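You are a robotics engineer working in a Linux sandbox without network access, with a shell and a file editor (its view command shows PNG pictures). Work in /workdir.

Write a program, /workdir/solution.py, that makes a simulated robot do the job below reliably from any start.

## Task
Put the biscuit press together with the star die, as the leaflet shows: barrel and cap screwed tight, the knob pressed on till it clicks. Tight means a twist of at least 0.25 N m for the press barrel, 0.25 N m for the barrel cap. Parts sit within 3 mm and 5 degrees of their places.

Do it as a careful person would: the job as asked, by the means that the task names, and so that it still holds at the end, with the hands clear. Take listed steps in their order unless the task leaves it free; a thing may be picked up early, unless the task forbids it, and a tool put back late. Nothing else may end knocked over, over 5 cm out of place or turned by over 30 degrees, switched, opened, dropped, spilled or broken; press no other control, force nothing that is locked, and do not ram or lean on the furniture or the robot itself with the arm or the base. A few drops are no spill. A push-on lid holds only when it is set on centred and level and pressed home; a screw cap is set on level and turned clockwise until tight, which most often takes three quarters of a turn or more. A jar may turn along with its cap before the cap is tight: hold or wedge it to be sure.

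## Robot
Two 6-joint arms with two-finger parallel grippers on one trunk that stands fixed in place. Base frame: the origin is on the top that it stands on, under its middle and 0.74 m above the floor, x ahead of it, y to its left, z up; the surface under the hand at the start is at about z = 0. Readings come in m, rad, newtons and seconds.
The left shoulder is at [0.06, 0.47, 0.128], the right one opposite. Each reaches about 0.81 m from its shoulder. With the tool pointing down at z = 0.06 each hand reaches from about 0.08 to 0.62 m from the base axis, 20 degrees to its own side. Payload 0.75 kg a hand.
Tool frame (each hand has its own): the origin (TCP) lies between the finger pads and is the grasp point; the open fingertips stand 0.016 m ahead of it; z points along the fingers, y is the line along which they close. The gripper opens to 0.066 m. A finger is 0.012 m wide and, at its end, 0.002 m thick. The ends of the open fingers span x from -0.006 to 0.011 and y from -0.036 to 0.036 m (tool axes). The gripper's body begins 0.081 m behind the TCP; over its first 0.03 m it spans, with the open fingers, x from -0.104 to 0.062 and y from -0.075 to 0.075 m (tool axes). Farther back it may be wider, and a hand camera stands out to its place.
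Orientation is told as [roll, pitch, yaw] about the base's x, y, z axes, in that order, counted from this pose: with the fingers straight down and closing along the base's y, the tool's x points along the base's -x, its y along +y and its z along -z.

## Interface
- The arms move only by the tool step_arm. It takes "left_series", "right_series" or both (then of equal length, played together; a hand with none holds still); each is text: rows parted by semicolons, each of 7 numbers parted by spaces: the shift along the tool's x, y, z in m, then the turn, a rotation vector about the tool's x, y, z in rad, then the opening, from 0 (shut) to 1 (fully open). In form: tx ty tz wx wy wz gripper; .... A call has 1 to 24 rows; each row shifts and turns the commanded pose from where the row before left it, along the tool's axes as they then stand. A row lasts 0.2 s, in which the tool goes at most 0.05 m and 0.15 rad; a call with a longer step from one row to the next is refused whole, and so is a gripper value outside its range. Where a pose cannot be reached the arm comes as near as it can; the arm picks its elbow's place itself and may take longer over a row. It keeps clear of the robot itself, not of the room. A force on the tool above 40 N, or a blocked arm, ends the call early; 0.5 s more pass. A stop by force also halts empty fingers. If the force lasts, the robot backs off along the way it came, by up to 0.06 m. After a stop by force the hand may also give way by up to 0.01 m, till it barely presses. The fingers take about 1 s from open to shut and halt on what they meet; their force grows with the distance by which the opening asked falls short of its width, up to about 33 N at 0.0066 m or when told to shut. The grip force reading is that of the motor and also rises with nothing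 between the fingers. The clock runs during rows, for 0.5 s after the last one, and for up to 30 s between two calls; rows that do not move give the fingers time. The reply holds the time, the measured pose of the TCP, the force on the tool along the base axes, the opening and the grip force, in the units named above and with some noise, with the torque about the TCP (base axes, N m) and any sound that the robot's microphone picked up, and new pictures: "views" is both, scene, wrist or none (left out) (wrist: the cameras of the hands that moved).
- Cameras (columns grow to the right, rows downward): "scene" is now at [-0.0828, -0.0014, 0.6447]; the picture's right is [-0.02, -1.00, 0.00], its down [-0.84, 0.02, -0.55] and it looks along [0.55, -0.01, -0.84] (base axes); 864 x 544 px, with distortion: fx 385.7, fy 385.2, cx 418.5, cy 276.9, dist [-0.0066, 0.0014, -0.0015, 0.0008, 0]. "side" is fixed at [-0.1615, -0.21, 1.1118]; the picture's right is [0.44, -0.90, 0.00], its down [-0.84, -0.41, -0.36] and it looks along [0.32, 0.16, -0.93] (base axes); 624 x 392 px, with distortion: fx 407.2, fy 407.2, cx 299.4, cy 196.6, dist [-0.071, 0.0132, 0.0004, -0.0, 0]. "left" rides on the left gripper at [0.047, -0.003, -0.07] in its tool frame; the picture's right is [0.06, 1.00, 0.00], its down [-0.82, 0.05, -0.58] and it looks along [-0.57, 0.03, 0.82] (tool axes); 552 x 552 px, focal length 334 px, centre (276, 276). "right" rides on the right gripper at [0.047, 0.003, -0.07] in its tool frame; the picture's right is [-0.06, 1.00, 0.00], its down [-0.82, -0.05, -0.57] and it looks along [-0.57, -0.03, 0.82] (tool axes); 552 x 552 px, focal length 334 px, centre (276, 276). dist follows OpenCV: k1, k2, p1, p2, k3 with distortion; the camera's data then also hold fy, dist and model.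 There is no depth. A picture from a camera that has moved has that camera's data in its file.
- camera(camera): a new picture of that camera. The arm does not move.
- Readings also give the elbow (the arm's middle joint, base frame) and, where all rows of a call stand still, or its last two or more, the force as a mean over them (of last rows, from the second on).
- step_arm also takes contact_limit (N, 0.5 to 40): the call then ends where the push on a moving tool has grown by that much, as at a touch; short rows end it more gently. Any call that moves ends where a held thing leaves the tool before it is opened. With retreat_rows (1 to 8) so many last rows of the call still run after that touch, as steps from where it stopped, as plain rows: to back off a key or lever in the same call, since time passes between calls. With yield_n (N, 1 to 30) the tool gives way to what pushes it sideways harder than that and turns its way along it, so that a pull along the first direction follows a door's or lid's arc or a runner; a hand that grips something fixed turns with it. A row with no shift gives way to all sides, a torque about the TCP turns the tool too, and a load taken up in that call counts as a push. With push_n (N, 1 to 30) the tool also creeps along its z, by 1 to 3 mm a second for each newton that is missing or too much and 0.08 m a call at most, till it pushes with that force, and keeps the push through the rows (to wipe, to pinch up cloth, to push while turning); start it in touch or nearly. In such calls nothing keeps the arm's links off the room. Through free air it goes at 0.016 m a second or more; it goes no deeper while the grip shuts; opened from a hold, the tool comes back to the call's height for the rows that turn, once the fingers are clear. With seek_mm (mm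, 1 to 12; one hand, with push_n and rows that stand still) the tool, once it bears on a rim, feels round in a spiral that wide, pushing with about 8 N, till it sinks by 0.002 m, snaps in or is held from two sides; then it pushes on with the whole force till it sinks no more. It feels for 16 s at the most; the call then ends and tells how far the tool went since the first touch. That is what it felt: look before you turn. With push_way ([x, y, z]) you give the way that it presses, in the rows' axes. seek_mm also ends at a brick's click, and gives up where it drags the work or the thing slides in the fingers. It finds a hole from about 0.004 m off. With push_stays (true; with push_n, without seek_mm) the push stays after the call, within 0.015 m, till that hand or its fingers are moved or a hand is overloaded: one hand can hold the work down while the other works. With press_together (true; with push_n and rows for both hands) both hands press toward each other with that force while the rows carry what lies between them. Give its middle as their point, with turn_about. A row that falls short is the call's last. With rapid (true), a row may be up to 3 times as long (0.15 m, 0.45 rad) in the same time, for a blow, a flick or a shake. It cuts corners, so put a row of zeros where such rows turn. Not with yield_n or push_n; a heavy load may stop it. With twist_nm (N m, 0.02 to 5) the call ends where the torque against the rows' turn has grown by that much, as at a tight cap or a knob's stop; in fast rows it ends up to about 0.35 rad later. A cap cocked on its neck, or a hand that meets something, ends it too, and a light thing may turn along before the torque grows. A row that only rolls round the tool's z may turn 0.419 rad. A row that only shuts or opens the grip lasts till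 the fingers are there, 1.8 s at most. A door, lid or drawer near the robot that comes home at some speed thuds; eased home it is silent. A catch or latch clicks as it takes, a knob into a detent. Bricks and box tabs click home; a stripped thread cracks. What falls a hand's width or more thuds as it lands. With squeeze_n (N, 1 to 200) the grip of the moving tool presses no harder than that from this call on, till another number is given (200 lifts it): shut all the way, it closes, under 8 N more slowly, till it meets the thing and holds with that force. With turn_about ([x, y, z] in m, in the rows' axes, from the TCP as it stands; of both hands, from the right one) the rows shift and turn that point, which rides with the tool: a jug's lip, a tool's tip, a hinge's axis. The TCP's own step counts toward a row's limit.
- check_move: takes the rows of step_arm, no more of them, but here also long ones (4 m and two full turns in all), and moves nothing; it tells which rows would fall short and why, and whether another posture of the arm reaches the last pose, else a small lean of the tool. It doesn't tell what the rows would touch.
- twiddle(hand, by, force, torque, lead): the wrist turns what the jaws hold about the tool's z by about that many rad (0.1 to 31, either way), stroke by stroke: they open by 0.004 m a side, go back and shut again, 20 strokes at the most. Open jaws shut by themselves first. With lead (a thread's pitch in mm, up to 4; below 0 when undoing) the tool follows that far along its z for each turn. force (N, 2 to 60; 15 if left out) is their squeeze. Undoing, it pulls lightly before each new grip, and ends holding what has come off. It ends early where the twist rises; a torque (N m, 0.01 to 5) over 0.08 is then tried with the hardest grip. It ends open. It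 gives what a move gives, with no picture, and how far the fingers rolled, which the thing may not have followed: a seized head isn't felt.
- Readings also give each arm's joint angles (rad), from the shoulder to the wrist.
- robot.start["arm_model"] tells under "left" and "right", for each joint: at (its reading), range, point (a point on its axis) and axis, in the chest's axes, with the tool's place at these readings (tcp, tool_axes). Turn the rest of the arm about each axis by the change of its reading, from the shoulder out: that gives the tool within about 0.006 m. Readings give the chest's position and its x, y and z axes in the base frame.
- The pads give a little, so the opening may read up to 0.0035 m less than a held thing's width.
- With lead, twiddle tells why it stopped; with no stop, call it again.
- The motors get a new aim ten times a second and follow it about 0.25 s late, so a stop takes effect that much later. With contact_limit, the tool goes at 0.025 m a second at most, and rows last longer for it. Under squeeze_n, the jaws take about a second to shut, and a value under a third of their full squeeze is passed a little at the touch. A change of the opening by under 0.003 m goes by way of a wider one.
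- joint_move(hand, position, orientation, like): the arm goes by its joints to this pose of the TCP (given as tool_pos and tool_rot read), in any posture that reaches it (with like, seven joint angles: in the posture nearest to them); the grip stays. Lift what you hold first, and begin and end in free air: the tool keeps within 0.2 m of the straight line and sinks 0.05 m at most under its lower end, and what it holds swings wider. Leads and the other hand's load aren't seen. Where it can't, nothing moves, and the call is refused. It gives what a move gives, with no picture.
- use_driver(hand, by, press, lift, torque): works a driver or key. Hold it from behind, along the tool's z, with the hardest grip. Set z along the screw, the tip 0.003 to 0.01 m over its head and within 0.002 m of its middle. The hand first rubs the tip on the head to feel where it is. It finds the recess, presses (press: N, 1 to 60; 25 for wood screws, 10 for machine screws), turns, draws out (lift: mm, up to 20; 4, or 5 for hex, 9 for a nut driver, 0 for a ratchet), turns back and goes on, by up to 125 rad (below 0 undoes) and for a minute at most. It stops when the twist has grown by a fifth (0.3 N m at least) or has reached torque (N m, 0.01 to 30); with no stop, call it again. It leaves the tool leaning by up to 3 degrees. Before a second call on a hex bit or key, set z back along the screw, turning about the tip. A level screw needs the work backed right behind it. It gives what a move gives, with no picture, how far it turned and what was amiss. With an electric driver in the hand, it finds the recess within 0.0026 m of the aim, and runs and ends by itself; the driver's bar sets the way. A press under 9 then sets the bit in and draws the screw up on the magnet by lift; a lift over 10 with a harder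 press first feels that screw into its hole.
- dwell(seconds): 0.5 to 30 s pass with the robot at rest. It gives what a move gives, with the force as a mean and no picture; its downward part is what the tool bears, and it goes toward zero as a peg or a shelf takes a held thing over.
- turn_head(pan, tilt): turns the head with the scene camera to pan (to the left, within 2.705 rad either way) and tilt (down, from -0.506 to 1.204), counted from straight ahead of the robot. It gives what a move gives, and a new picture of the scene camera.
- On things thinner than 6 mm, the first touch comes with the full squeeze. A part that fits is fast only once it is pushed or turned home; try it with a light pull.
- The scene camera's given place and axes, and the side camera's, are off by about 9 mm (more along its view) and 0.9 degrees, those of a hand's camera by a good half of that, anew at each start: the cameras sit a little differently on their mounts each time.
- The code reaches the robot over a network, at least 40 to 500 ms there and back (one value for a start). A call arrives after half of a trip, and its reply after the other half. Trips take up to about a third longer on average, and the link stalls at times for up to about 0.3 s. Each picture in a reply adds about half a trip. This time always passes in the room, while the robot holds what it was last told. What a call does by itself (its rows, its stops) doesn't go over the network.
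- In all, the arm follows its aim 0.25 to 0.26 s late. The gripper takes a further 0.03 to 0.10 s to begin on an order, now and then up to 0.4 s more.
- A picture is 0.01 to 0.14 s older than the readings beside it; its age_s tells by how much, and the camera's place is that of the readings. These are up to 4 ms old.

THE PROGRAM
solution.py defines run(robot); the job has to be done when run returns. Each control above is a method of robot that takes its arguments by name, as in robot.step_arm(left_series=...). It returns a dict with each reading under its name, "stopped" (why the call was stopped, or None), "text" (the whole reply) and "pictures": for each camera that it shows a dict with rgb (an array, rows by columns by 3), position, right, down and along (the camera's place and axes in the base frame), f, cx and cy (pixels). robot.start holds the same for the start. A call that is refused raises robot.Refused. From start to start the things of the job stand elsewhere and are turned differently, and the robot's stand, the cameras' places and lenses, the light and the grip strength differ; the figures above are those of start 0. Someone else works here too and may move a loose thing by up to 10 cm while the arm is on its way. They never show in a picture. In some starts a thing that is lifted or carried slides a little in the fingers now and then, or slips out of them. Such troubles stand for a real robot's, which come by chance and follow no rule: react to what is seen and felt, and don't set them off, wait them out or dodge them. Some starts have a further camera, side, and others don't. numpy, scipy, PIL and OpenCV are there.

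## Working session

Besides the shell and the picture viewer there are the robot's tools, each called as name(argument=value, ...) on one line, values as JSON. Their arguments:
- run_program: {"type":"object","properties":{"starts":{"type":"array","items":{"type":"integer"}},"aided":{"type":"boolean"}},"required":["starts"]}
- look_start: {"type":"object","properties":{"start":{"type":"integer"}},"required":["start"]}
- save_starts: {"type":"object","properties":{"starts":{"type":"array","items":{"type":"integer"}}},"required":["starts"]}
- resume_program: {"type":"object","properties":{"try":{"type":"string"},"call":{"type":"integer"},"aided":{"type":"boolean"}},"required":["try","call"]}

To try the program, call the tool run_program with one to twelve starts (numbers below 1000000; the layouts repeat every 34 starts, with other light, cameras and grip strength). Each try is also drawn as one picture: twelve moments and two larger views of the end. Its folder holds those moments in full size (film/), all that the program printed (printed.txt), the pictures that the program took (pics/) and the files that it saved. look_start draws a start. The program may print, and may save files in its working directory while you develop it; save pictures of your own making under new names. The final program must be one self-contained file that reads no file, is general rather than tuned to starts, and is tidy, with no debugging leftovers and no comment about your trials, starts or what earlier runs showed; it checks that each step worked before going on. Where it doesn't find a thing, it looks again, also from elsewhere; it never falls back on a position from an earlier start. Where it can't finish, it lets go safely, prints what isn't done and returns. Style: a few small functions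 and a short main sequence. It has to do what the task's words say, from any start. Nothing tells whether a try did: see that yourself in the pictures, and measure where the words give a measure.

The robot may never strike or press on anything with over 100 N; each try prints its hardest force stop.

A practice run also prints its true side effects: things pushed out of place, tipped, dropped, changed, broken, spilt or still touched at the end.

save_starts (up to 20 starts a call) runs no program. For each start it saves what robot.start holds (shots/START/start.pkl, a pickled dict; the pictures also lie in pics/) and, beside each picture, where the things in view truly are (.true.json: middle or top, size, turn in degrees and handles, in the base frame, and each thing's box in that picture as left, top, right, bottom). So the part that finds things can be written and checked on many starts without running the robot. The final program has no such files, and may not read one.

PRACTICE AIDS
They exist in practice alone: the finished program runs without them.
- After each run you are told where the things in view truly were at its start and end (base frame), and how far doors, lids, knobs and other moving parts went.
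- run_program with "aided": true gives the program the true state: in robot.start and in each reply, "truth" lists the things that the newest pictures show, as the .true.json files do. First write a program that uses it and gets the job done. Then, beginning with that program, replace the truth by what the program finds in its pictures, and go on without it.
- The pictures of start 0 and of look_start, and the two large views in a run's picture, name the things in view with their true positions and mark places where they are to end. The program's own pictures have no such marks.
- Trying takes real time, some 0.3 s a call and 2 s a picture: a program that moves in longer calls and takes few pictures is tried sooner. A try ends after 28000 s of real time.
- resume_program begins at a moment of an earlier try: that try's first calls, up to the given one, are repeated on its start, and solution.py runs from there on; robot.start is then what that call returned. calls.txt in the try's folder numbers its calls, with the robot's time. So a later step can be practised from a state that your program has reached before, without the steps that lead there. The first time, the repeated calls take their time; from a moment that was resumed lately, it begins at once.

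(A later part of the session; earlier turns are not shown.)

```bash
cd /workdir && sed -n 1282,1745p solution.py
```

```text
# ---------------------------------------------------------------- picking, placing and turning

HELD = np.array([0.0015, 0.0006, 0.0015, 0.01, 0.03, 0.01])
LOOSE = np.array([0.003, 0.003, 0.001, 0.02, 0.02, 0.02])
STANDING = np.array([0.002, 0.002, 0.001, 0.004, 0.004, 0.02])


def measure_load(arm, view):
    """Finds anew how the load sits in the fingers, where it may have slid and turned."""
    place, share = locate(SHAPES[arm.gripped], [view], arm.tool @ arm.held, HELD, arm.tool @ shift(Z * 8 * MM))
    if share < FOUND - 0.1:
        raise Trouble(f"the {arm.gripped} is not seen in the hand")
    arm.load = arm.carried(inverse(arm.tool) @ place @ inverse(arm.held))


def inspect(bench, arm, names, tool):
    """Pictures of these parts from two places near this tool pose from which much of them shows."""
    room, view, options, views = bench.room(arm), arm.view(bench.robot.start["pictures"][arm.hand]), [], []
    for offset in corners(*[np.arange(-3, 4) * 0.03] * 2, (0.02, 0.05)):
        joints = room.posture(shift(offset) @ tool, arm.solve(tool))
        if joints is not None and room.clearance(joints) > 0.01:
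            view.camera, view.screens = arm.camera(joints), screens(bench.parts, arm.carried(shift(offset) @ tool))
            shown = [view.shows(view.outline(SHAPES[name], bench.parts[name], 4)[1]).sum() for name in names]
            options.append((-np.prod(shown) ** (1 / len(names)) * (1 - 3 * norm(offset)), offset, joints))
    best, joints = cheapest(options, names[0])
    others = [option for option in options if norm(option[1] - best) > 0.055] or options
    for joints in (cheapest(others, names[0])[1], joints):
        bench.room(arm).travel(joints)
        views.append(arm.look())
        if arm.load:
            measure_load(arm, views[-1])
        views[-1].carried = arm.carried(arm.tool)
    return views


def look_down(bench, names, point):
    """Pictures of these parts that the nearer hand takes from above a point."""
    arm = min(bench.arms, key=lambda arm: norm(arm.tool[:3, 3] - point))
    way = point - SHOULDER[arm.hand]
    arm.grip(FULL_OPENING)
    return inspect(bench, arm, names, pose(tool_rotation(np.arctan2(way[1], way[0])), point + Z * APPROACH))


def come_over(bench, arm, tool):
    room = bench.room(arm)
    room.travel(room.posture(shift(Z * 0.015) @ tool, arm.solve(tool)))
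    arm.hover(tool)


def clasp(arm, name, width):
    arm.grip(0)
    if not -6 * MM < arm.reading("width") - width < 3 * MM:
        raise Trouble(f"the fingers did not close on the {name}", name)


def take_hold(bench, arm, name, grasp, width):
    """Looks at a part from close by, brings the fingers round it and shuts them."""
    way = way_in(bench.parts[name] @ grasp)
    arm.grip(FULL_OPENING)
    views = inspect(bench, arm, [name], shift(-way * APPROACH) @ bench.parts[name] @ grasp)
    tool = bench.sight(name, views, STANDING if name in bench.press else LOOSE) @ grasp
    arm.grip(width + PLAY)
    come_over(bench, arm, shift(-way * APPROACH) @ tool)
    if arm.creep(tool, Z * 0.01, way) > min(1.7 * SHAPES[name].middle[2], 6 * MM):
        raise Trouble(f"the fingers did not get to the {name}", name)
    arm.ease(9)
    clasp(arm, name, width)


def withdraw(bench, arm):
    """Lifts a part that is over the press straight up till it is clear of it."""
    place = arm.tool @ arm.held
    if bench.over_press(place):
        arm.line(shift(Z * max(bench.press_top() + 0.03 - place[2, 3], 0)) @ arm.tool, 0.3)


def lift(bench, arm, name):
    """Lifts the gripped part clear and measures how it is held."""
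    place = bench.parts[name]
    arm.load = {part: inverse(arm.tool) @ bench.parts.pop(part) for part in bench.unit_of(name)}
    if bench.over_press(place):
        withdraw(bench, arm)
    else:
        bench.origins[name] = place
        arm.line(shift(-way_in(arm.tool) * 0.05) @ arm.tool)
    measure_load(arm, arm.look())


def fetch(bench, name, goals, rise):
    """Picks a part up so that it can be brought to one of the goals; returns the arm."""
    if name not in bench.parts:
        raise Trouble(f"the {name} is not to be seen")
    arm, grasp, width = plan_grasp(bench, name, bench.parts[name], goals, rise)
    bench.failed.append(bench.parts[name] @ grasp)
    take_hold(bench, arm, name, grasp, width)
    lift(bench, arm, name)
    bench.failed.pop()
    return arm


def poise(bench, arm, goal):
    """Brings the load to this pose in the air, and again if it is seen to have slid."""
    for _ in range(3):
        come_over(bench, arm, goal @ inverse(arm.held))
        measure_load(arm, arm.look())
        if lean(inverse(goal) @ arm.tool @ arm.held) < 1.5 * DEG:
            break


def lower(arm, goal, height):
    """Lowers the load along the goal's axis to this height; returns how far it stays above."""
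    goal = shift(Z * (height - goal[2, 3])) @ goal
    return arm.creep(goal @ inverse(arm.held), arm.held[:3, 3])


def let_go(bench, arm, rise=APPROACH):
    arm.ease()
    bench.parts.update(arm.carried(arm.tool))
    arm.load = {}
    arm.grip(arm.reading("width") + PLAY)
    arm.line(shift(-way_in(arm.tool) * rise) @ arm.tool)


def set_down(bench, arm, goals):
    goal = plan_put(bench, arm, goals, APPROACH)
    poise(bench, arm, shift(Z * 0.025) @ goal)
    if lower(arm, goal, goal[2, 3] - 1.5 * MM) > 6 * MM:
        raise Trouble(f"the {arm.gripped} met something on its way down")
    let_go(bench, arm)


def move(bench, name, goals):
    arm = fetch(bench, name, goals, APPROACH)
    set_down(bench, arm, goals)
    bench.sight(name, inspect(bench, arm, [name], arm.tool), LOOSE)
    bench.park()


def stand_up(bench, name):
    """Stands a lying part up in the open; one that lies too cramped for that is first laid down there."""
    spots = parking_spots(bench, name)
    if not can_move(bench, name, bench.parts[name], spots):
        spots = parking_spots(bench, name, 8)
        places = [lying_on(spot, name) for spot in spots]
        move(bench, name, [place for place, spot in zip(places, spots) if can_move(bench, name, place, [spot])])
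    move(bench, name, spots)


@contextlib.contextmanager
def beside(bench, helper, name, grasp):
    """Puts the open fingers round a part from the side, and takes them away again afterwards."""
    room, back, place = bench.room(helper), grasp @ shift(-Z * BACK), bench.everything()[name]
    helper.grip(FULL_OPENING)
    room.travel(room.posture(shift(place[:3, 3] + Z * 0.035) @ back))
    helper.line(shift(place[:3, 3] + Z * 0.008) @ back, 0.3)
    view = helper.look()
    view.screens = screens(bench.everything())
    place = bench.everything()[name]
    place, share = locate(SHAPES[name], [view], place, STANDING * [1, 1, 2, 2, 2, 1], shift(place[:3, 3]))
    if share < FOUND:
        raise Trouble(f"the {name} is not where the other hand should hold it")
    tool = shift(place[:3, 3]) @ grasp
    try:
        if helper.creep(tool, Z * 0.005, tool[:3, 2], 3 * MM) > 5 * MM:
            raise Trouble(f"the fingers met something on their way to the {name}")
        yield
    finally:
        helper.grip(FULL_OPENING)
        helper.line(shift(Z * 0.005) @ helper.tool @ shift(-Z * BACK))


def roll(arm, step, end, **options):
    return arm.play([[0, 0, step * 0.4 * MM * (step > 0), 0, 0, step]] * round((end - arm.joints[5]) / step), **options)


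def check_straight(arm):
    """Makes sure that the load still has its axis along the one about which the wrist turns."""
    measure_load(arm, arm.look())
    if lean(arm.held @ pose(DOWN)) > 3.5 * DEG or norm(arm.held[:2, 3]) > 8 * MM:
        raise Trouble(f"the {arm.gripped} has slid in the fingers")


def twist(arm):
    return arm.reading("wrist_torque")[2]


def wring(arm, friction):
    """Turns on in small steps till the twist is well over what is asked; returns the most that the grip bore."""
    most = twist(arm) - friction
    for _ in range(10):
        if most < TIGHT + 0.09:
            roll(arm, 0.03, arm.joints[5] + 0.03)
            most = max(most, twist(arm) - friction)
    return most


def stroke(arm):
    """Turns what the hand holds clockwise till the wrist ends or the twist rises; returns whether it is tight."""
    free = []
    while arm.joints[5] < STROKE[1] - 0.1:
        stopped = roll(arm, 0.06, min(arm.joints[5] + (1.4 if free else 0.3), STROKE[1]), twist_nm=0.2, may_stop=True)
        if arm.reading("width") < 3 * MM:
            raise Trouble("the fingers slid off")
        friction = np.clip(np.median(free or [0.08]), 0.06, 0.18)
        if stopped or twist(arm) > friction + 0.15:
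            most = wring(arm, friction)
            if most > 0.17:
                return most > TIGHT + 0.03
        free.append(twist(arm))
    return False


# ---------------------------------------------------------------- the leaflet's steps

SEATS = {  # the height of each part's lower end in the finished press, in mm
    "ring": 0, "die": 4, "barrel": 8.5, "plunger": 8.5, "grip": 103.5, "cap": 109.5, "sleeve": 125.5, "knob": 152.5}
FITTING = {  # the parts that it is aimed at and checked against, and its heights once entered and when let go
    "die": ("ring", "ring", 21, 21), "barrel": ("ring", "ring", 15, 15), "plunger": ("barrel", "barrel", 110, 8.5),
    "grip": ("barrel", "barrel", 113, 103.5), "cap": ("plunger", None, 145, 115.5),
    "sleeve": ("plunger", "cap", 156, 125.5), "knob": ("plunger", "cap", 158, 152.5)}
ROD = np.array([0.002, 0.002, 0.0005, 0.012, 0.012, 0.02])
SEATED = np.array([0.0007, 0.0007, 0.002, 0.02, 0.02, 0.05])
LEANS = {"die": 9, "sleeve": 12, "knob": 12}  # in degrees, for the parts whose lean the pictures show only roughly
MOVABLE = ["ring", "barrel", "plunger", "cap", "sleeve", "knob"]


def on_press(bench, height):
    return shift(bench.parts["ring"][:3, 3] + Z * height * MM)


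def sits(bench, name, height, slack=1.8 * MM):
    """Whether the pictures show a part on the press, centred, level and at this height."""
    base = FITTING[name][1]
    views = look_down(bench, [name, base or name], top_of(name, on_press(bench, height)))
    expected = shift(bench.sight(base or name, views, STANDING)[:3, 3])
    expected[2, 3] = expected[2, 3] + (height - SEATS[base]) * MM if base else on_press(bench, height)[2, 3]
    bench.parts[name] = pose(bench.parts[name][:3, :3], expected[:3, 3])
    place = bench.sight(name, views, SEATED)
    miss = top_of(name, place) - top_of(name, expected)
    centred = norm(miss[:2]) < (5 if name == "plunger" else 3) * MM
    return centred and lean(place) < LEANS.get(name, 4) * DEG and -5 * MM < miss[2] < slack


def confirm(bench, name, *where):
    if not sits(bench, name, *where):
        raise Trouble(f"the {name} does not sit where it should")


def enter(bench, arm, name, rise, offset):
    """Aims the load at the press and lowers it till it has entered; returns its goal there, or None."""
    target, _, entered, last = FITTING[name]
    goal = plan_put(bench, arm, [on_press(bench, last)], rise + 0.02)
    views = inspect(bench, arm, [target] + ["barrel"] * (name == "cap"), shift(Z * rise) @ goal @ inverse(arm.held))
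    if name == "cap":
        bench.sight("barrel", views, STANDING)
    goal[:2, 3] = (top_of(target, bench.sight(target, views, ROD if target == "plunger" else STANDING)) + offset)[:2]
    poise(bench, arm, shift(Z * rise) @ goal)
    height = on_press(bench, entered)[2, 3]
    if lower(arm, goal, height - MM) > 2.5 * MM and target != "plunger" and name != "die":
        arm.seek()
        measure_load(arm, arm.look())
    place = arm.tool @ arm.held
    if place[2, 3] < height + (4 if name == "die" else 1.5) * MM and lean(place) < 5 * DEG:
        return goal
    withdraw(bench, arm)
    return None


def push_home(bench, arm, name, goal):
    """Takes a part that has entered down to where it is let go."""
    goal[:2, 3], arm.heard = (bench.parts["barrel"] if name == "cap" else arm.tool @ arm.held)[:2, 3], ""
    if lower(arm, goal, goal[2, 3] - MM) > 2.5 * MM and name == "cap":
        arm.seek()
    for force in (8, 16, 24) if name == "knob" else ():
        if not arm.heard:
            arm.play([np.zeros(6)] * 10, push_n=force, push_way=(-arm.tool[2, :3]).tolist())


def put_on(bench, name, resting):
    """Fetches a part and leaves it on the press, where it is to rest at this height."""
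    _, _, entered, last = FITTING[name]
    seat = on_press(bench, last)
    rise = max(bench.press_top() - seat[2, 3], 0) + 0.018
    if name in ("sleeve", "knob") and lean(bench.parts.get(name, seat)) > 3 * FALLEN:
        stand_up(bench, name)
    arm = fetch(bench, name, [seat], rise + 0.03)
    for offset in (0 * Z, 0 * Z, *heading(np.radians([0, 120, 240])) * 1.5 * MM):
        goal = enter(bench, arm, name, rise, offset)
        if goal is not None:
            break
    else:
        raise Trouble(f"the {name} does not go onto the press")
    if entered > last:
        push_home(bench, arm, name, goal)
    if name in CONCENTRIC:
        bench.record("ring", shift([*(arm.tool @ arm.held)[:2, 3], bench.parts["ring"][2, 3]]))
    let_go(bench, arm)
    bench.parts[name] = pose(goal[:3, :3], on_press(bench, resting)[:3, 3])


def mount(bench, name):
    """Puts a part on the press, unless it is seen to be there already, and checks how it sits."""
    resting = SEATS[name] if name == "die" else FITTING[name][3]
    if not (name in bench.parts and bench.over_press(bench.parts[name]) and sits(bench, name, resting)):
        put_on(bench, name, resting)
        confirm(bench, name, resting)
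    bench.press.append(name)
    bench.record(name, bench.parts[name])


def place_ring(bench):
    """Stands the ring where both hands can work on it, after making room there."""
    site = choose_site(bench)
    for name in MOVABLE[1:]:
        if name in bench.parts and spacing(site[None], name, bench.parts[name])[0] < 0.065:
            move(bench, name, parking_spots(bench, name))
    if "ring" not in bench.parts or norm(bench.parts["ring"][:3, 3] - site) > 0.01:
        move(bench, "ring", [shift(site)])
    if lean(bench.parts["ring"]) > 3 * DEG:
        raise Trouble("the ring does not stand level")
    bench.parts["ring"], bench.press = shift([*bench.parts["ring"][:2, 3], site[2]]), ["ring"]


def tighten_barrel(bench):
    """One hand lifts the press and turns the barrel; the other holds the ring during each stroke."""
    moves = [shift(offset) for offset in corners((-0.03, 0, 0.04), (-0.04, 0, 0.04), [0.08])]
    worker, helper, aloft, side = plan_turning(bench, "barrel", moves, (11, 8, 80))
    take_hold(bench, worker, "barrel", turning_hold(worker, "barrel", bench.parts["barrel"]), 54 * MM)
    roll(worker, 0.12, STROKE[1], push_n=5, twist_nm=0.2, may_stop=True)
    worker.ease()
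    goal = aloft @ bench.parts["barrel"]
    lift(bench, worker, "barrel")
    come_over(bench, worker, goal @ inverse(worker.held))
    roll(worker, -0.2, STROKE[0])
    check_straight(worker)
    with beside(bench, helper, "ring", side):
        goal = worker.tool
        for _ in range(8):
            clasp(helper, "ring", 56 * MM)
            if stroke(worker):
                break
            helper.grip(FULL_OPENING)
            roll(worker, -0.2, STROKE[0])
            goal = shift(-Z * MM) @ goal
            worker.creep(pose(worker.tool[:3, :3], goal[:3, 3]))
        else:
            raise Trouble("the barrel does not come tight")
    bench.room(helper).travel(helper.home)
    check_straight(worker)
    for name in ("ring", "die"):
        worker.load[name] = worker.held @ shift(Z * (SEATS[name] - SEATS["barrel"]) * MM)
    set_down(bench, worker, [shift(choose_site(bench) + Z * SEATS["barrel"] * MM)])
    confirm(bench, "barrel", SEATS["barrel"])


def tighten_cap(bench):
    """One hand holds the barrel; the other turns the cap and takes a new hold for each stroke."""
    worker, helper, _, side = plan_turning(bench, "cap", [np.eye(4)], (71.5, 4, 82))
    with beside(bench, helper, "barrel", shift(-Z * SEATS["barrel"] * MM) @ side):
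        clasp(helper, "barrel", 47 * MM)
        for _ in range(8):
            take_hold(bench, worker, "cap", turning_hold(worker, "cap", bench.parts["cap"]), 55 * MM)
            worker.ease()
            tight = stroke(worker)
            let_go(bench, worker)
            if tight:
                break
        else:
            raise Trouble("the cap does not come tight")
    for arm in (worker, helper):
        bench.room(arm).travel(arm.home)
    confirm(bench, "cap", SEATS["cap"], 3 * MM)


def put_aside(bench, arm):
    """Sets the load down in the open, or else where it was taken from."""
    name = arm.gripped
    withdraw(bench, arm)
    if name in bench.press:
        return set_down(bench, arm, [shift(choose_site(bench) + Z * norm((arm.held - arm.load["ring"])[:3, 3]))])
    if name in MOVABLE or name not in bench.origins:
        with contextlib.suppress(NoRoom):
            return set_down(bench, arm, parking_spots(bench, name))
    return set_down(bench, arm, [bench.origins[name]])


def free_hands(bench):
    """Sets down what is still carried, and opens any hand that is left shut or close to something."""
    for arm in bench.arms:
        if arm.load and arm.reading("width") > 3 * MM:
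            put_aside(bench, arm)
        elif arm.opening == 0 or bench.room(arm).gaps(arm.joints).min() < 0.01:
            let_go(bench, arm)


def right_press(bench):
    """Stands the press up again if it has fallen over with nothing loose on it."""
    if bench.press and lean(bench.parts["ring"]) > FALLEN:
        if bench.press[-1] != "barrel":
            raise Trouble("the press has fallen over")
        move(bench, "barrel", [shift(choose_site(bench) + Z * bench.height("barrel"))])


def make_room(bench, name):
    """Looks closely at a part that could not be handled, and if it lies as was thought, moves its neighbour away."""
    middle = apply(bench.parts[name], SHAPES[name].middle)
    place = bench.sight(name, look_down(bench, [name], middle * [1, 1, 2]), LOOSE)
    loose = [other for other in MOVABLE if other in bench.parts and other not in bench.press + [name]]
    if loose and norm(apply(place, SHAPES[name].middle) - middle) < 2.5 * MM:
        other = min(loose, key=lambda other: spacing(middle[None], other, bench.parts[other])[0])
        move(bench, other, parking_spots(bench, other))
    bench.park()


def get_ready(bench, mishap):
    """Frees the hands, looks round, and puts right what a mishap has left."""
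    free_hands(bench)
    part, cramped = mishap and mishap.part, isinstance(mishap, NoRoom)
    bench.survey(None if cramped else part)
    if cramped and part in bench.parts:
        make_room(bench, part)
    right_press(bench)


def attempt(bench, step, *arguments):
    """Does a step, and begins it anew after a mishap."""
    mishap = None
    for _ in range(8):
        try:
            if bench.fixtures:
                get_ready(bench, mishap)
            return step(bench, *arguments)
        except Trouble as trouble:
            print(f"Mishap: {trouble}.")
            mishap = trouble
    raise mishap


STEPS = [("find the things", Bench.set_up), ("stand the ring", place_ring), ("lay the star die in", mount, "die"),
         ("set the barrel in", mount, "barrel"), ("screw the barrel tight", tighten_barrel),
         ("put the plunger in", mount, "plunger"), ("put the finger grip on", mount, "grip"),
         ("set the cap on", mount, "cap"), ("screw the cap tight", tighten_cap),
         ("put the sleeve on", mount, "sleeve"), ("press the knob on", mount, "knob")]


def run(robot):
    """Does the steps in their order, tells what is left undone, and parks the empty hands."""
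    bench, left = Bench(robot), list(STEPS)
    try:
        while left:
            attempt(bench, *left[0][1:])
            del left[0]
        print("The press is put together.")
    except Trouble as trouble:
        print(f"Stopped: {trouble}. Not done: {', '.join(step[0] for step in left)}.")
    with contextlib.suppress(Trouble):
        if bench.fixtures:
            free_hands(bench)
            bench.park()
```

run_program(starts=[200,201,202,203,204,205,206,207,208])

```text
start 200: the program ran to its end; ended at 1365 s after 1147 calls; force stops 0; side effects: none; picture: runs/051_start200/film.png
truly, at the start (base frame, m): die ring middle [0.178, -0.115, 0.009], turned 107.0 degrees; star die middle [0.178, -0.285, 0.019], turned 90.0 degrees; plunger middle [0.184, -0.034, 0.078], turned 138.0 degrees; finger grip middle [0.288, -0.26, 0.019], turned -90.0 degrees; stop sleeve middle [0.088, -0.268, 0.012], turned 104.0 degrees; press barrel middle [0.296, -0.041, 0.055], turned 36.0 degrees; barrel cap middle [0.249, 0.263, 0.008], turned -111.0 degrees; plunger knob middle [0.242, 0.163, 0.023], turned 40.0 degrees; barrel board middle [0.237, 0.101, 0.004], turned -92.0 degrees; press leaflet middle [0.484, -0.112, 0.133], turned -95.0 degrees; flower die middle [0.178, -0.21, 0.019], turned 90.0 degrees; die board middle [0.238, -0.285, 0.008], turned -90.0 degrees; ribbon die middle [0.178, -0.36, 0.019], turned 90.0 degrees
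truly, at the end (base frame, m): die ring middle [0.157, -0.022, 0.009], turned -126.0 degrees; star die middle [0.158, -0.022, 0.006], turned -143.0 degrees; plunger middle [0.157, -0.021, 0.086], turned 43.0 degrees; finger grip middle [0.157, -0.022, 0.107], turned -94.0 degrees; stop sleeve middle [0.157, -0.021, 0.138], turned 92.0 degrees; press barrel middle [0.157, -0.022, 0.064], turned 171.0 degrees; barrel cap middle [0.157, -0.022, 0.118], turned -43.0 degrees; plunger knob middle [0.157, -0.021, 0.167], turned 115.0 degrees; ribbon die middle [0.178, -0.36, 0.019], turned 90.0 degrees; die board middle [0.238, -0.285, 0.008], turned -90.0 degrees; flower die middle [0.178, -0.21, 0.019], turned 90.0 degrees; yellow t-shirt middle [0.2, -0.793, 0.011]
Mishap: the sleeve is not where it was expected.
The press is put together.

start 201: the program ran to its end; ended at 1303 s after 1124 calls; force stops 0; side effects: none; picture: runs/051_start201/film.png
truly, at the start (base frame, m): die ring middle [0.168, 0.069, 0.009], turned 105.0 degrees; star die middle [0.178, -0.185, 0.019], turned 90.0 degrees; plunger middle [0.25, 0.173, 0.086], turned 68.0 degrees; finger grip middle [0.288, -0.16, 0.019], turned -90.0 degrees; stop sleeve middle [0.082, -0.269, 0.012], turned 79.0 degrees; press barrel middle [0.227, -0.024, 0.055], turned 20.0 degrees; barrel cap middle [0.116, 0.281, 0.013], turned -47.0 degrees; plunger knob middle [0.272, 0.249, 0.023], turned 125.0 degrees; press leaflet middle [0.497, 0.023, 0.133], turned -92.0 degrees; flower die middle [0.178, -0.11, 0.019], turned 90.0 degrees; die board middle [0.238, -0.185, 0.008], turned -90.0 degrees; barrel board middle [0.238, 0.22, 0.004], turned -90.0 degrees; ribbon die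 middle [0.178, -0.26, 0.019], turned 90.0 degrees
truly, at the end (base frame, m): die ring middle [0.163, 0.01, 0.009], turned -165.0 degrees; star die middle [0.162, 0.011, 0.006], turned -50.0 degrees; plunger middle [0.163, 0.011, 0.086], turned 65.0 degrees; finger grip middle [0.163, 0.01, 0.107], turned -93.0 degrees; stop sleeve middle [0.164, 0.011, 0.138], turned -149.0 degrees; press barrel middle [0.163, 0.01, 0.064], turned -31.0 degrees; barrel cap middle [0.163, 0.01, 0.118], turned -21.0 degrees; plunger knob middle [0.163, 0.011, 0.167], turned -25.0 degrees; ribbon die middle [0.178, -0.26, 0.019], turned 90.0 degrees; yellow t-shirt middle [0.2, -0.693, 0.011]; barrel board middle [0.238, 0.22, 0.004], turned -90.0 degrees; die board middle [0.238, -0.185, 0.008], turned -90.0 degrees
The press is put together.

start 202: the program ran to its end; ended at 1335 s after 1040 calls; force stops 0; side effects: none; picture: runs/051_start202/film.png
truly, at the start (base frame, m): die ring middle [0.316, -0.033, 0.009], turned 60.0 degrees; star die middle [0.228, -0.235, 0.019], turned 90.0 degrees; plunger middle [0.234, -0.026, 0.078], turned 40.0 degrees; finger grip middle [0.338, -0.21, 0.019], turned -90.0 degrees; stop sleeve middle [0.179, -0.096, 0.012], turned 58.0 degrees; press barrel middle [0.425, -0.014, 0.025], turned 1.0 degrees; barrel cap middle [0.234, 0.316, 0.008], turned -58.0 degrees; plunger knob middle [0.202, 0.156, 0.023], turned -138.0 degrees; flower die middle [0.228, -0.16, 0.019], turned 90.0 degrees; press leaflet middle [0.542, -0.031, 0.133], turned -89.0 degrees; die board middle [0.288, -0.235, 0.008], turned -90.0 degrees; barrel board middle [0.288, 0.17, 0.004], turned -90.0 degrees; ribbon die middle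 [0.228, -0.31, 0.019], turned 90.0 degrees
truly, at the end (base frame, m): die ring middle [0.121, 0.026, 0.009], turned 61.0 degrees; star die middle [0.121, 0.026, 0.006], turned 92.0 degrees; plunger middle [0.121, 0.025, 0.086], turned 75.0 degrees; finger grip middle [0.121, 0.026, 0.107], turned -95.0 degrees; stop sleeve middle [0.122, 0.025, 0.138], turned -91.0 degrees; press barrel middle [0.121, 0.026, 0.064], turned 104.0 degrees; barrel cap middle [0.121, 0.026, 0.118], turned 17.0 degrees; plunger knob middle [0.121, 0.025, 0.167], turned -63.0 degrees; ribbon die middle [0.228, -0.31, 0.019], turned 90.0 degrees; die board middle [0.288, -0.235, 0.008], turned -90.0 degrees; yellow t-shirt middle [0.25, -0.743, 0.011]; flower die middle [0.228, -0.16, 0.019], turned 90.0 degrees; barrel board middle [0.288, 0.17, 0.004], turned -90.0 degrees
Mishap: the die does not sit where it should.
The press is put together.

start 203: the program ran to its end; ended at 1468 s after 1100 calls; force stops 0; side effects: none; picture: runs/051_start203/film.png
truly, at the start (base frame, m): die ring middle [0.372, -0.012, 0.009], turned 177.0 degrees; star die middle [0.232, -0.189, 0.019], turned 91.0 degrees; plunger middle [0.204, -0.009, 0.078], turned -72.0 degrees; finger grip middle [0.341, -0.162, 0.019], turned -89.0 degrees; stop sleeve middle [0.36, 0.077, 0.012], turned -25.0 degrees; press barrel middle [0.19, 0.342, 0.055], turned -67.0 degrees; barrel cap middle [0.09, 0.129, 0.008], turned -42.0 degrees; plunger knob middle [0.46, 0.314, 0.015], turned -58.0 degrees; barrel board middle [0.288, 0.22, 0.004], turned -90.0 degrees; flower die middle [0.23, -0.114, 0.019], turned 91.0 degrees; die board middle [0.292, -0.188, 0.008], turned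 -89.0 degrees; press leaflet middle [0.523, -0.035, 0.133], turned -91.0 degrees; ribbon die middle [0.234, -0.264, 0.019], turned 91.0 degrees
truly, at the end (base frame, m): die ring middle [0.158, 0.005, 0.009], turned 128.0 degrees; star die middle [0.158, 0.006, 0.006], turned -46.0 degrees; plunger middle [0.158, 0.004, 0.086], turned 104.0 degrees; finger grip middle [0.158, 0.005, 0.107], turned -95.0 degrees; stop sleeve middle [0.158, 0.004, 0.138], turned 6.0 degrees; press barrel middle [0.158, 0.005, 0.064], turned 87.0 degrees; barrel cap middle [0.158, 0.005, 0.118], turned -151.0 degrees; plunger knob middle [0.158, 0.004, 0.167], turned 152.0 degrees; ribbon die middle [0.234, -0.264, 0.019], turned 91.0 degrees; yellow t-shirt middle [0.25, -0.693, 0.011]; barrel board middle [0.288, 0.22, 0.004], turned -90.0 degrees; die board middle [0.292, -0.188, 0.008], turned -89.0 degrees; red t-shirt middle [0.04, -0.693, 0.011]
The press is put together.

start 204: the program ran to its end; ended at 1262 s after 1020 calls; force stops 0; side effects: none; picture: runs/051_start204/film.png
truly, at the start (base frame, m): die ring middle [0.174, -0.003, 0.009], turned 113.0 degrees; star die middle [0.178, -0.185, 0.019], turned 90.0 degrees; plunger middle [0.084, 0.276, 0.078], turned -90.0 degrees; finger grip middle [0.288, -0.16, 0.019], turned -90.0 degrees; stop sleeve middle [0.048, -0.088, 0.012], turned -167.0 degrees; press barrel middle [0.408, 0.281, 0.055], turned 87.0 degrees; barrel cap middle [0.189, 0.296, 0.016], turned -111.0 degrees; plunger knob middle [0.096, 0.035, 0.015], turned 46.0 degrees; ribbon die middle [0.178, -0.26, 0.019], turned 90.0 degrees; yellow t-shirt middle [0.2, -0.693, 0.011]; die board middle [0.238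, -0.185, 0.008], turned -90.0 degrees; barrel board middle [0.238, 0.22, 0.004], turned -90.0 degrees
truly, at the end (base frame, m): die ring middle [0.227, -0.002, 0.009], turned 177.0 degrees; star die middle [0.227, -0.002, 0.006], turned -160.0 degrees; plunger middle [0.228, -0.002, 0.086], turned -5.0 degrees; finger grip middle [0.227, -0.002, 0.107], turned -95.0 degrees; stop sleeve middle [0.227, -0.002, 0.138], turned 142.0 degrees; press barrel middle [0.227, -0.002, 0.064], turned -64.0 degrees; barrel cap middle [0.227, -0.002, 0.118], turned 144.0 degrees; plunger knob middle [0.228, -0.002, 0.167], turned 32.0 degrees; ribbon die middle [0.178, -0.26, 0.019], turned 90.0 degrees; yellow t-shirt middle [0.2, -0.693, 0.011]; barrel board middle [0.238, 0.22, 0.004], turned -90.0 degrees; die board middle [0.238, -0.185, 0.008], turned -90.0 degrees
The press is put together.

start 205: the program ran to its end; ended at 1416 s after 1030 calls; force stops 0; side effects: none; picture: runs/051_start205/film.png
truly, at the start (base frame, m): die ring middle [0.219, -0.052, 0.009], turned 73.0 degrees; star die middle [0.278, -0.285, 0.019], turned 90.0 degrees; plunger middle [0.371, -0.011, 0.078], turned 71.0 degrees; finger grip middle [0.388, -0.26, 0.019], turned -90.0 degrees; stop sleeve middle [0.22, -0.303, 0.012], turned 30.0 degrees; press barrel middle [0.22, 0.07, 0.055], turned 141.0 degrees; barrel cap middle [0.329, 0.266, 0.008], turned 156.0 degrees; plunger knob middle [0.398, -0.112, 0.015], turned -118.0 degrees; barrel board middle [0.351, 0.127, 0.004], turned -92.0 degrees; flower die middle [0.278, -0.21, 0.019], turned 90.0 degrees; die board middle [0.338, -0.285, 0.008], turned -90.0 degrees; ribbon die middle [0.278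, -0.36, 0.019], turned 90.0 degrees; press leaflet middle [0.603, -0.026, 0.133], turned -89.0 degrees
truly, at the end (base frame, m): die ring middle [0.169, -0.003, 0.009], turned 79.0 degrees; star die middle [0.169, -0.003, 0.006], turned 154.0 degrees; plunger middle [0.169, -0.003, 0.086], turned 105.0 degrees; finger grip middle [0.17, -0.003, 0.107], turned -100.0 degrees; stop sleeve middle [0.169, -0.003, 0.138], turned -4.0 degrees; press barrel middle [0.169, -0.003, 0.064], turned -116.0 degrees; barrel cap middle [0.169, -0.003, 0.118], turned 130.0 degrees; plunger knob middle [0.169, -0.003, 0.167], turned -134.0 degrees; ribbon die middle [0.278, -0.36, 0.019], turned 90.0 degrees; die board middle [0.338, -0.285, 0.008], turned -90.0 degrees; flower die middle [0.278, -0.21, 0.019], turned 90.0 degrees; yellow t-shirt middle [0.3, -0.793, 0.011]
The press is put together.

start 206: the program ran to its end; ended at 1345 s after 1093 calls; force stops 0; side effects: none; picture: runs/051_start206/film.png
truly, at the start (base frame, m): die ring middle [0.169, -0.039, 0.009], turned -7.0 degrees; star die middle [0.178, -0.235, 0.019], turned 90.0 degrees; plunger middle [0.158, 0.049, 0.078], turned 37.0 degrees; finger grip middle [0.288, -0.21, 0.019], turned -90.0 degrees; stop sleeve middle [0.285, -0.028, 0.012], turned -82.0 degrees; press barrel middle [0.218, 0.332, 0.055], turned -121.0 degrees; barrel cap middle [0.141, 0.24, 0.014], turned 37.0 degrees; plunger knob middle [0.124, 0.147, 0.015], turned -49.0 degrees; press leaflet middle [0.467, -0.012, 0.133], turned -93.0 degrees; barrel board middle [0.238, 0.17, 0.004], turned -90.0 degrees; flower die middle [0.178, -0.16, 0.019], turned 90.0 degrees; die board middle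 [0.238, -0.235, 0.008], turned -90.0 degrees; ribbon die middle [0.178, -0.31, 0.019], turned 90.0 degrees
truly, at the end (base frame, m): die ring middle [0.164, 0.002, 0.009], turned -120.0 degrees; star die middle [0.163, 0.002, 0.006], turned -82.0 degrees; plunger middle [0.164, 0.002, 0.086], turned -110.0 degrees; finger grip middle [0.164, 0.002, 0.107], turned -93.0 degrees; stop sleeve middle [0.164, 0.002, 0.138], turned -71.0 degrees; press barrel middle [0.164, 0.002, 0.064], turned 20.0 degrees; barrel cap middle [0.164, 0.002, 0.118], turned -1.0 degrees; plunger knob middle [0.164, 0.002, 0.167], turned -138.0 degrees; ribbon die middle [0.178, -0.31, 0.019], turned 90.0 degrees; die board middle [0.238, -0.235, 0.008], turned -90.0 degrees; yellow t-shirt middle [0.2, -0.743, 0.011]; barrel board middle [0.238, 0.17, 0.004], turned -90.0 degrees; flower die middle [0.178, -0.16, 0.019], turned 90.0 degrees
The press is put together.

start 207: the program ran to its end; ended at 1280 s after 1091 calls; force stops 0; side effects: none; picture: runs/051_start207/film.png
truly, at the start (base frame, m): die ring middle [0.154, 0.015, 0.009], turned -53.0 degrees; star die middle [0.128, -0.235, 0.019], turned 90.0 degrees; plunger middle [0.122, 0.11, 0.086], turned 143.0 degrees; finger grip middle [0.238, -0.21, 0.019], turned -90.0 degrees; stop sleeve middle [0.273, -0.095, 0.012], turned -178.0 degrees; press barrel middle [-0.001, 0.125, 0.055], turned -96.0 degrees; barrel cap middle [0.267, -0.029, 0.008], turned -16.0 degrees; plunger knob middle [0.065, -0.066, 0.015], turned 162.0 degrees; press leaflet middle [0.431, 0.054, 0.133], turned -87.0 degrees; barrel board middle [0.188, 0.17, 0.004], turned -90.0 degrees; flower die middle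 [0.128, -0.16, 0.019], turned 90.0 degrees; die board middle [0.188, -0.235, 0.008], turned -90.0 degrees; ribbon die middle [0.128, -0.31, 0.019], turned 90.0 degrees
truly, at the end (base frame, m): die ring middle [0.154, -0.006, 0.009], turned -47.0 degrees; star die middle [0.154, -0.006, 0.006], turned -84.0 degrees; plunger middle [0.154, -0.006, 0.086], turned 150.0 degrees; finger grip middle [0.153, -0.007, 0.107], turned -95.0 degrees; stop sleeve middle [0.154, -0.006, 0.138], turned -45.0 degrees; press barrel middle [0.154, -0.006, 0.064], turned 8.0 degrees; barrel cap middle [0.154, -0.006, 0.118], turned -53.0 degrees; plunger knob middle [0.154, -0.006, 0.167], turned -168.0 degrees; ribbon die middle [0.128, -0.31, 0.019], turned 90.0 degrees; die board middle [0.188, -0.235, 0.008], turned -90.0 degrees; yellow t-shirt middle [0.15, -0.743, 0.011]; barrel board middle [0.188, 0.17, 0.004], turned -90.0 degrees; flower die middle [0.128, -0.16, 0.019], turned 90.0 degrees
The press is put together.

start 208: the program ran to its end; ended at 1353 s after 1032 calls; force stops 0; side effects: none; picture: runs/051_start208/film.png
truly, at the start (base frame, m): die ring middle [0.233, -0.056, 0.009], turned 98.0 degrees; star die middle [0.228, -0.235, 0.019], turned 90.0 degrees; plunger middle [0.213, 0.02, 0.078], turned -19.0 degrees; finger grip middle [0.338, -0.21, 0.019], turned -90.0 degrees; stop sleeve middle [0.083, -0.186, 0.012], turned 55.0 degrees; press barrel middle [0.316, 0.093, 0.063], turned -59.0 degrees; barrel cap middle [0.182, 0.192, 0.015], turned -81.0 degrees; plunger knob middle [0.28, 0.308, 0.015], turned -44.0 degrees; barrel board middle [0.288, 0.17, 0.004], turned -90.0 degrees; press leaflet middle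 [0.526, -0.024, 0.133], turned -87.0 degrees; flower die middle [0.228, -0.16, 0.019], turned 90.0 degrees; die board middle [0.288, -0.235, 0.008], turned -90.0 degrees; ribbon die middle [0.228, -0.31, 0.019], turned 90.0 degrees
truly, at the end (base frame, m): die ring middle [0.126, -0.021, 0.009], turned -102.0 degrees; star die middle [0.126, -0.021, 0.006], turned 115.0 degrees; plunger middle [0.125, -0.021, 0.086], turned -49.0 degrees; finger grip middle [0.126, -0.021, 0.107], turned -89.0 degrees; stop sleeve middle [0.126, -0.022, 0.138], turned -170.0 degrees; press barrel middle [0.126, -0.021, 0.064], turned 51.0 degrees; barrel cap middle [0.126, -0.021, 0.118], turned 67.0 degrees; plunger knob middle [0.125, -0.021, 0.167], turned -29.0 degrees; ribbon die middle [0.228, -0.31, 0.019], turned 90.0 degrees; die board middle [0.288, -0.235, 0.008], turned -90.0 degrees; yellow t-shirt middle [0.25, -0.743, 0.011]; flower die middle [0.228, -0.16, 0.019], turned 90.0 degrees; barrel board middle [0.288, 0.17, 0.004], turned -90.0 degrees
The press is put together.
```

```bash
cd /workdir; cp solution.py dev/final_051.py; ls runs/051_start202 runs/051_start202/film; head -5 runs/051_start202/calls.txt | cut -c1-300; grep -n twist_nm runs/051_start202/calls.txt | cut -c1-60,400- | head -5; tail -3 runs/051_start202/calls.txt | cut -c1-300
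```

```text
runs/051_start202:
calls.txt
film
film.png
pics
printed.txt
solution.py

runs/051_start202/film:
00_0s.png
01_40s.png
02_87s.png
03_171s.png
04_262s.png
05_380s.png
06_580s.png
07_697s.png
08_832s.png
09_990s.png
10_1170s.png
11_1335s.png
1 1.3 s joint_move
2 2.6 s joint_move
3 4.0 s joint_move
4 5.4 s joint_move
5 6.7 s turn_head
1037 1331.7 s joint_move
1038 1333.1 s joint_move
1039 1334.5 s joint_move
```

View /workdir/runs/051_start202/film.png

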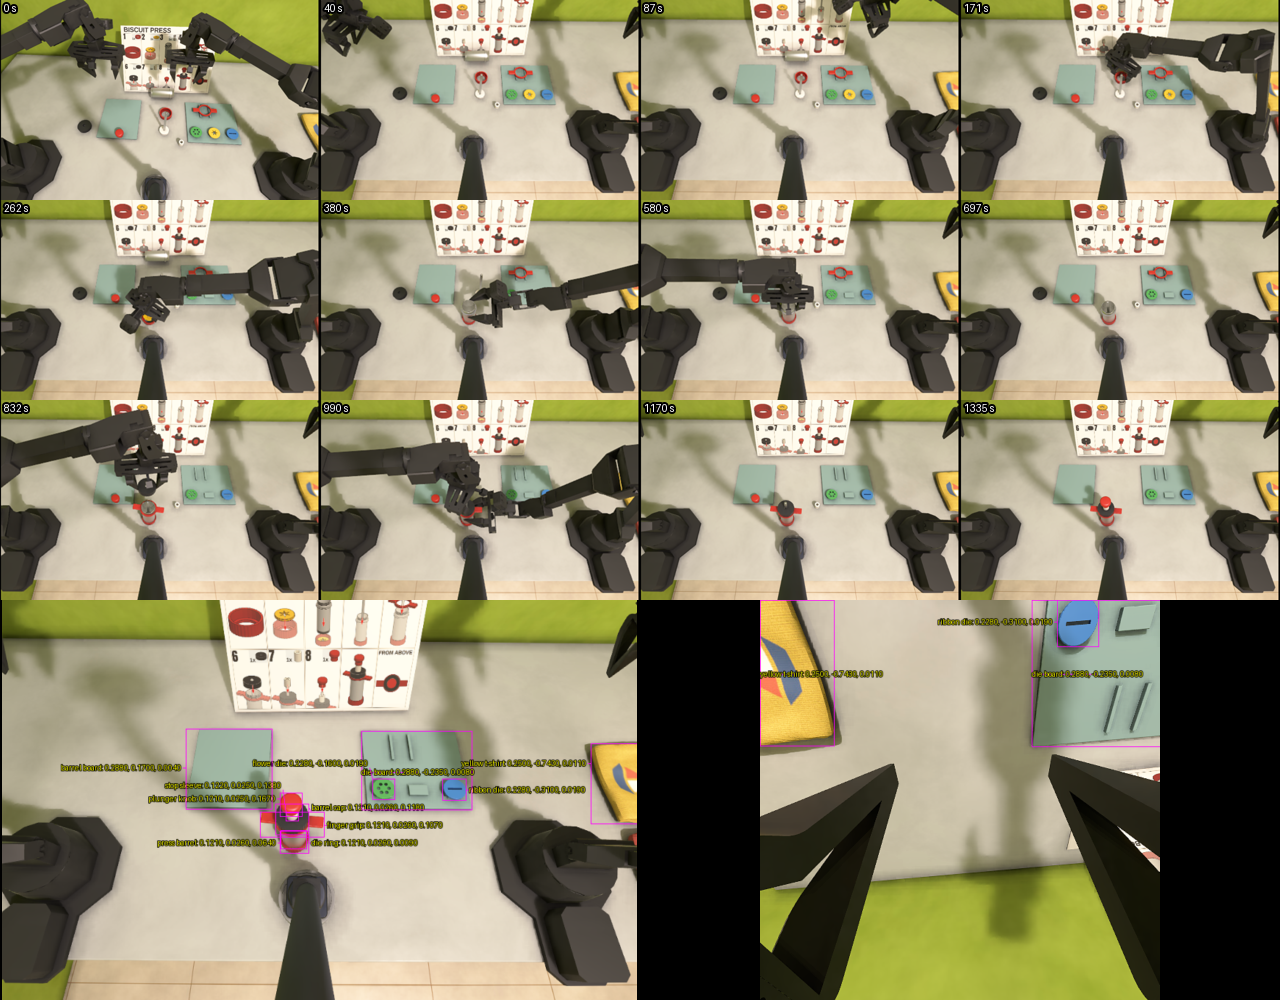

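```bash
cd /workdir && cat dev/hooks.py | head -120; grep -h -i -E "heard|snap" runs/050_start11[34]/printed.txt | head; grep -h -i -E "wring|stroke" runs/050_start113/printed.txt | head -20
```

```text
# ======== development hooks
import pickle, os, sys, time, glob, traceback
np.set_printoptions(precision=1, suppress=True, linewidth=200)
S = dict(n=0, t=0, pic=0, truth={})
def log(*a):
    with open('log.txt', 'a') as f: print('%4d %4.0f' % (S['n'], S['t']), *a, file=f)
def show(T): return '%s tilt %s' % (T[:3, 3] * 1e3, T[:2, 2] / DEG)
class Proxy:
    def __init__(s, robot): s.r = robot; s.start = dict(robot.start); S['truth'].update({t['name']: t for t in s.start.get('truth', [])}); s.Refused = robot.Refused
    def __getattr__(s, name):
        def f(**a):
            S['n'] += 1
            try: r = getattr(s.r, name)(**a)
            except s.r.Refused as e: log('  ** REFUSED', name, e, a, [x.joints.round(2).tolist() for x in S['bench'].arms]); raise
            if name == 'joint_move' and abs(np.array(r[a['hand'] + '_joint angles']) - a['like']).max() > .15: log('  ** OTHER POSTURE', r[a['hand'] + '_joint angles'], np.round(a['like'], 2).tolist())
            S['t'] = r.get('t', S['t'])
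            S['pic'] += len(r.get('pictures', {}))
            for t in r.get('truth', []): S['truth'][t['name']] = t
            odd = [l for l in r['text'].split('\n') if l and not l.startswith(('left_', 'right_', 'chest', 'head', 't:', 'stops so far')) and 'allow a turn' not in l]
            if odd and name not in ('camera', 'turn_head', 'check_move'): log('  **', name, str(odd)[:330])
            return r
        return f
def overlay(views, shape, T, tag):
    ims = []
    for v in views[-3:]:
        im = np.ascontiguousarray(np.clip(v.rgb, 0, 255).astype(np.uint8)[..., ::-1])
        for u in v.outline(shape, T, 6)[1]: cv2.circle(im, tuple(np.round(np.clip(u, -999, 1999) * 16).astype(int)), 14, (255, 255, 0), -1, cv2.LINE_AA, 4)
        ims.append(cv2.copyMakeBorder(im, 0, 552 - len(im), 0, 0, 0))
    cv2.imwrite('o%04d_%s.jpg' % (S['n'], tag), np.hstack(ims))
def named(shape): return next((n for n, s in SHAPES.items() if s is shape), 'leaflet')
def wrap(owner, name):
    def deco(f):
        old = owner[name] if isinstance(owner, dict) else getattr(owner, name)
        new = lambda *a, **k: f(old, *a, **k)
        owner.__setitem__(name, new) if isinstance(owner, dict) else setattr(owner, name, new)
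    return deco
G = globals()
@wrap(G, 'locate')
def _(old, shape, views, guess, doubt, pivot=None):
    S['sweeps'] = []; T, s = old(shape, views, guess, doubt, pivot); who = sys._getframe(2).f_code.co_name
    log('   ', who[:7], named(shape), show(T), 'moved', (apply(T, shape.middle) - apply(guess, shape.middle)) * 1e3, 'share %.2f' % s, ' '.join(S['sweeps']) if len(S['sweeps']) > 1 else ''); overlay(views, shape, T, named(shape)[:6] + '_' + who[:4])
    rec(kind='locate', who=who, name=named(shape), place=T, guess=guess, doubt=doubt, pivot=pivot, share=s, cameras=[v.camera for v in views], pics=[getattr(v, 'n', 0) for v in views], screens=[[(named(a), p) for a, p in v.screens] for v in views], covered=[np.packbits(v.covered) for v in views]); return T, s
TRUE = {'ring': 'die ring', 'die': 'star die', 'barrel': 'press barrel', 'plunger': 'plunger', 'grip': 'finger grip', 'cap': 'barrel cap', 'sleeve': 'stop sleeve', 'knob': 'plunger knob'}
def rec(**k):
    with open('rec.pkl', 'ab') as f: pickle.dump(dict(n=S['n'], truth=dict(S['truth']), **k), f)
@wrap(G, 'lower')
def _(old, arm, goal, height):
    b = S['bench']; k = dict(kind='lower', name=arm.gripped, hand=arm.hand, tool=arm.tool, held=arm.held, camera=arm.camera(arm.joints), goal=goal.copy(), parts=dict(b.parts), who=sys._getframe(2).f_code.co_name, q=arm.joints)
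    t = dict(S['truth']); r = old(arm, goal, height); rec(left=r, before=t, after=arm.tool, **k)
    if k['who'] == 'enter' and TRUE[k['name']] in t:
        n, g = k['name'], FITTING[k['name']][0]
        e = apply(k['tool'] @ k['held'], SHAPES[n].middle) - t[TRUE[n]]['centre'], apply(b.parts[g], SHAPES[g].middle) - t[TRUE[g]]['centre']
        log('    ERR', n, (e[0] - e[1]) * 1e3, 'tool', k['tool'][:3, :3].T @ (e[0] - e[1]) * 1e3, 'abs', e[0] * 1e3, e[1] * 1e3)
    return r
@wrap(View, '__init__')
def _(old, v, p):
    old(v, p); v.n = S['pic']
@wrap(Bench, 'find')
def _(old, b, names, views):
    rec(kind='find', names=list(names), pics=[v.n for v in views], cameras=[v.camera for v in views], covered=[np.packbits(v.covered) for v in views], state={n: v for n, v in vars(b).items() if n not in ('robot', 'arms')})
    old(b, names, views)
    for n in names:
        t = S['truth'].get(TRUE.get(n))
        if t and n in b.parts and norm(apply(b.parts[n], SHAPES[n].middle) - t['centre']) > .015: log('!!!! FALSE FIND', n, t['centre'])
@wrap(G, 'sweep')
def _(old, *a):
    r = old(*a); S['sweeps'].append('%.2f' % r[1]); return r
@wrap(G, 'search')
def _(old, shape, *a):
    T = old(shape, *a); log('   search', named(shape), None if T is None else show(T)); return T
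@wrap(Bench, 'still_there')
def _(old, b, name, views, least):
    r = old(b, name, views, least)
    if not r and name in b.parts: log('   not there:', name, len(views))
    return r
@wrap(G, 'adjust')
def _(old, *a):
    r = old(*a); log('calibrated', np.array(r[1]) * 100, r[0] * 1e3); return r
@wrap(G, 'plan_grasp')
def _(old, b, name, at, *a):
    arm, g, w = old(b, name, at, *a)
    if sys._getframe(2).f_code.co_name == 'fetch': log('  grasp', name, arm.hand, 'tilt', round(np.arcsin(-g[2, 0]) / DEG), 'roll', round(np.arcsin((at @ g)[2, 1]) / DEG), 'q', arm.solve(at @ g))
    return arm, g, w
@wrap(G, 'plan_turning')
def _(old, *a):
    r = old(*a); log('  worker', r[0].hand, r[2][:3, 3] * 1e3, r[3][:3, 2]); return r
@wrap(G, 'sits')
def _(old, b, name, *h):
    r = old(b, name, *h); log('   SITS', name, r); return r
@wrap(Room, 'route')
def _(old, r, a, b, m):
    p = old(r, a, b, m)
    if m < .01 or (p and len(p) > 3) or min(r.clearance(a), r.clearance(b)) < 0: log('    route m', m, p and len(p), 'ends %.0f %.0f' % (r.clearance(a) * 1e3, r.clearance(b) * 1e3), sys._getframe(3).f_code.co_name)
    return p
@wrap(Arm, 'creep')
def _(old, arm, target, point=np.zeros(3), *a, **k):
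    n = S['n']; r = old(arm, target, point, *a, **k)
    log('    creep', arm.hand, 'left %.1f' % (r * 1e3), 'miss', (apply(target, point) - apply(arm.tool, point)) * 1e3, 'calls', S['n'] - n, 'F', arm.reading('wrist_force'), 'q', arm.joints); return r
@wrap(Arm, 'look')
def _(old, arm):
    v = old(arm); v.n = S['pic']; return v
@wrap(Arm, 'ease')
def _(old, arm, b=3):
    f, z = arm.reading('wrist_force')[2], arm.tool[2, 3]; old(arm, b)
    if f >= b: log('    ease %.1f -> %.1f dz %.1f' % (f, arm.reading('wrist_force')[2], (arm.tool[2, 3] - z) * 1e3))
@wrap(Arm, 'grip')
def _(old, arm, w):
    T, o = arm.tool, arm.opening; old(arm, w)
    if w == 0 or o == 0: log('    grip', arm.hand, 'w %.1f' % (arm.reading('width') * 1e3), 'gf', arm.reading('gripper_force'), 'moved', (arm.tool - T)[:3, 3] * 1e3, 'F', arm.reading('wrist_force'))
@wrap(Arm, 'seek')
def _(old, arm):
    T = arm.tool; old(arm); log('    SEEK moved', (arm.tool - T)[:3, 3] * 1e3, 'F', arm.reading('wrist_force'))
@wrap(G, 'roll')
def _(old, arm, *a, **k):
    r = old(arm, *a, **k); other = 'left' if arm.hand == 'right' else 'right'
    log('     j5 %.2f Mz %.2f other %.2f' % (arm.joints[5], arm.reading('wrist_torque')[2], arm.readings[other + '_wrist_torque'][2]), 'F', arm.reading('wrist_force'), arm.tool[:3, 3] * 1e3, 'w %.1f' % (arm.reading('width') * 1e3)); return r
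_init = Trouble.__init__
def _loud(self, *a):
```

```bash
cd /workdir && ls runs/051_start202/pics | grep png | sed -n 26,60p | tr '\n' ' '; echo; ls runs/051_start200/pics | grep scene.png | tr '\n' ' '
```

```text
099_right.png 1013_right.png 1016_right.png 1021_scene.png 1027_left.png 1030_left.png 103_right.png 1051_left.png 1057_left.png 1060_left.png 1066_left.png 107_right.png 1089_left.png 1092_left.png 110_right.png 114_right.png 117_right.png 122_scene.png 130_right.png 133_right.png 154_right.png 163_right.png 182_right.png 185_right.png 190_scene.png 196_right.png 199_right.png 221_right.png 229_right.png 232_right.png 239_right.png 255_right.png 258_right.png 263_scene.png 269_left.png 
000_scene.png 007_scene.png 1136_scene.png 125_scene.png 256_scene.png 327_scene.png 397_scene.png 529_scene.png 616_scene.png 697_scene.png 779_scene.png 981_scene.png 995_scene.png 
```

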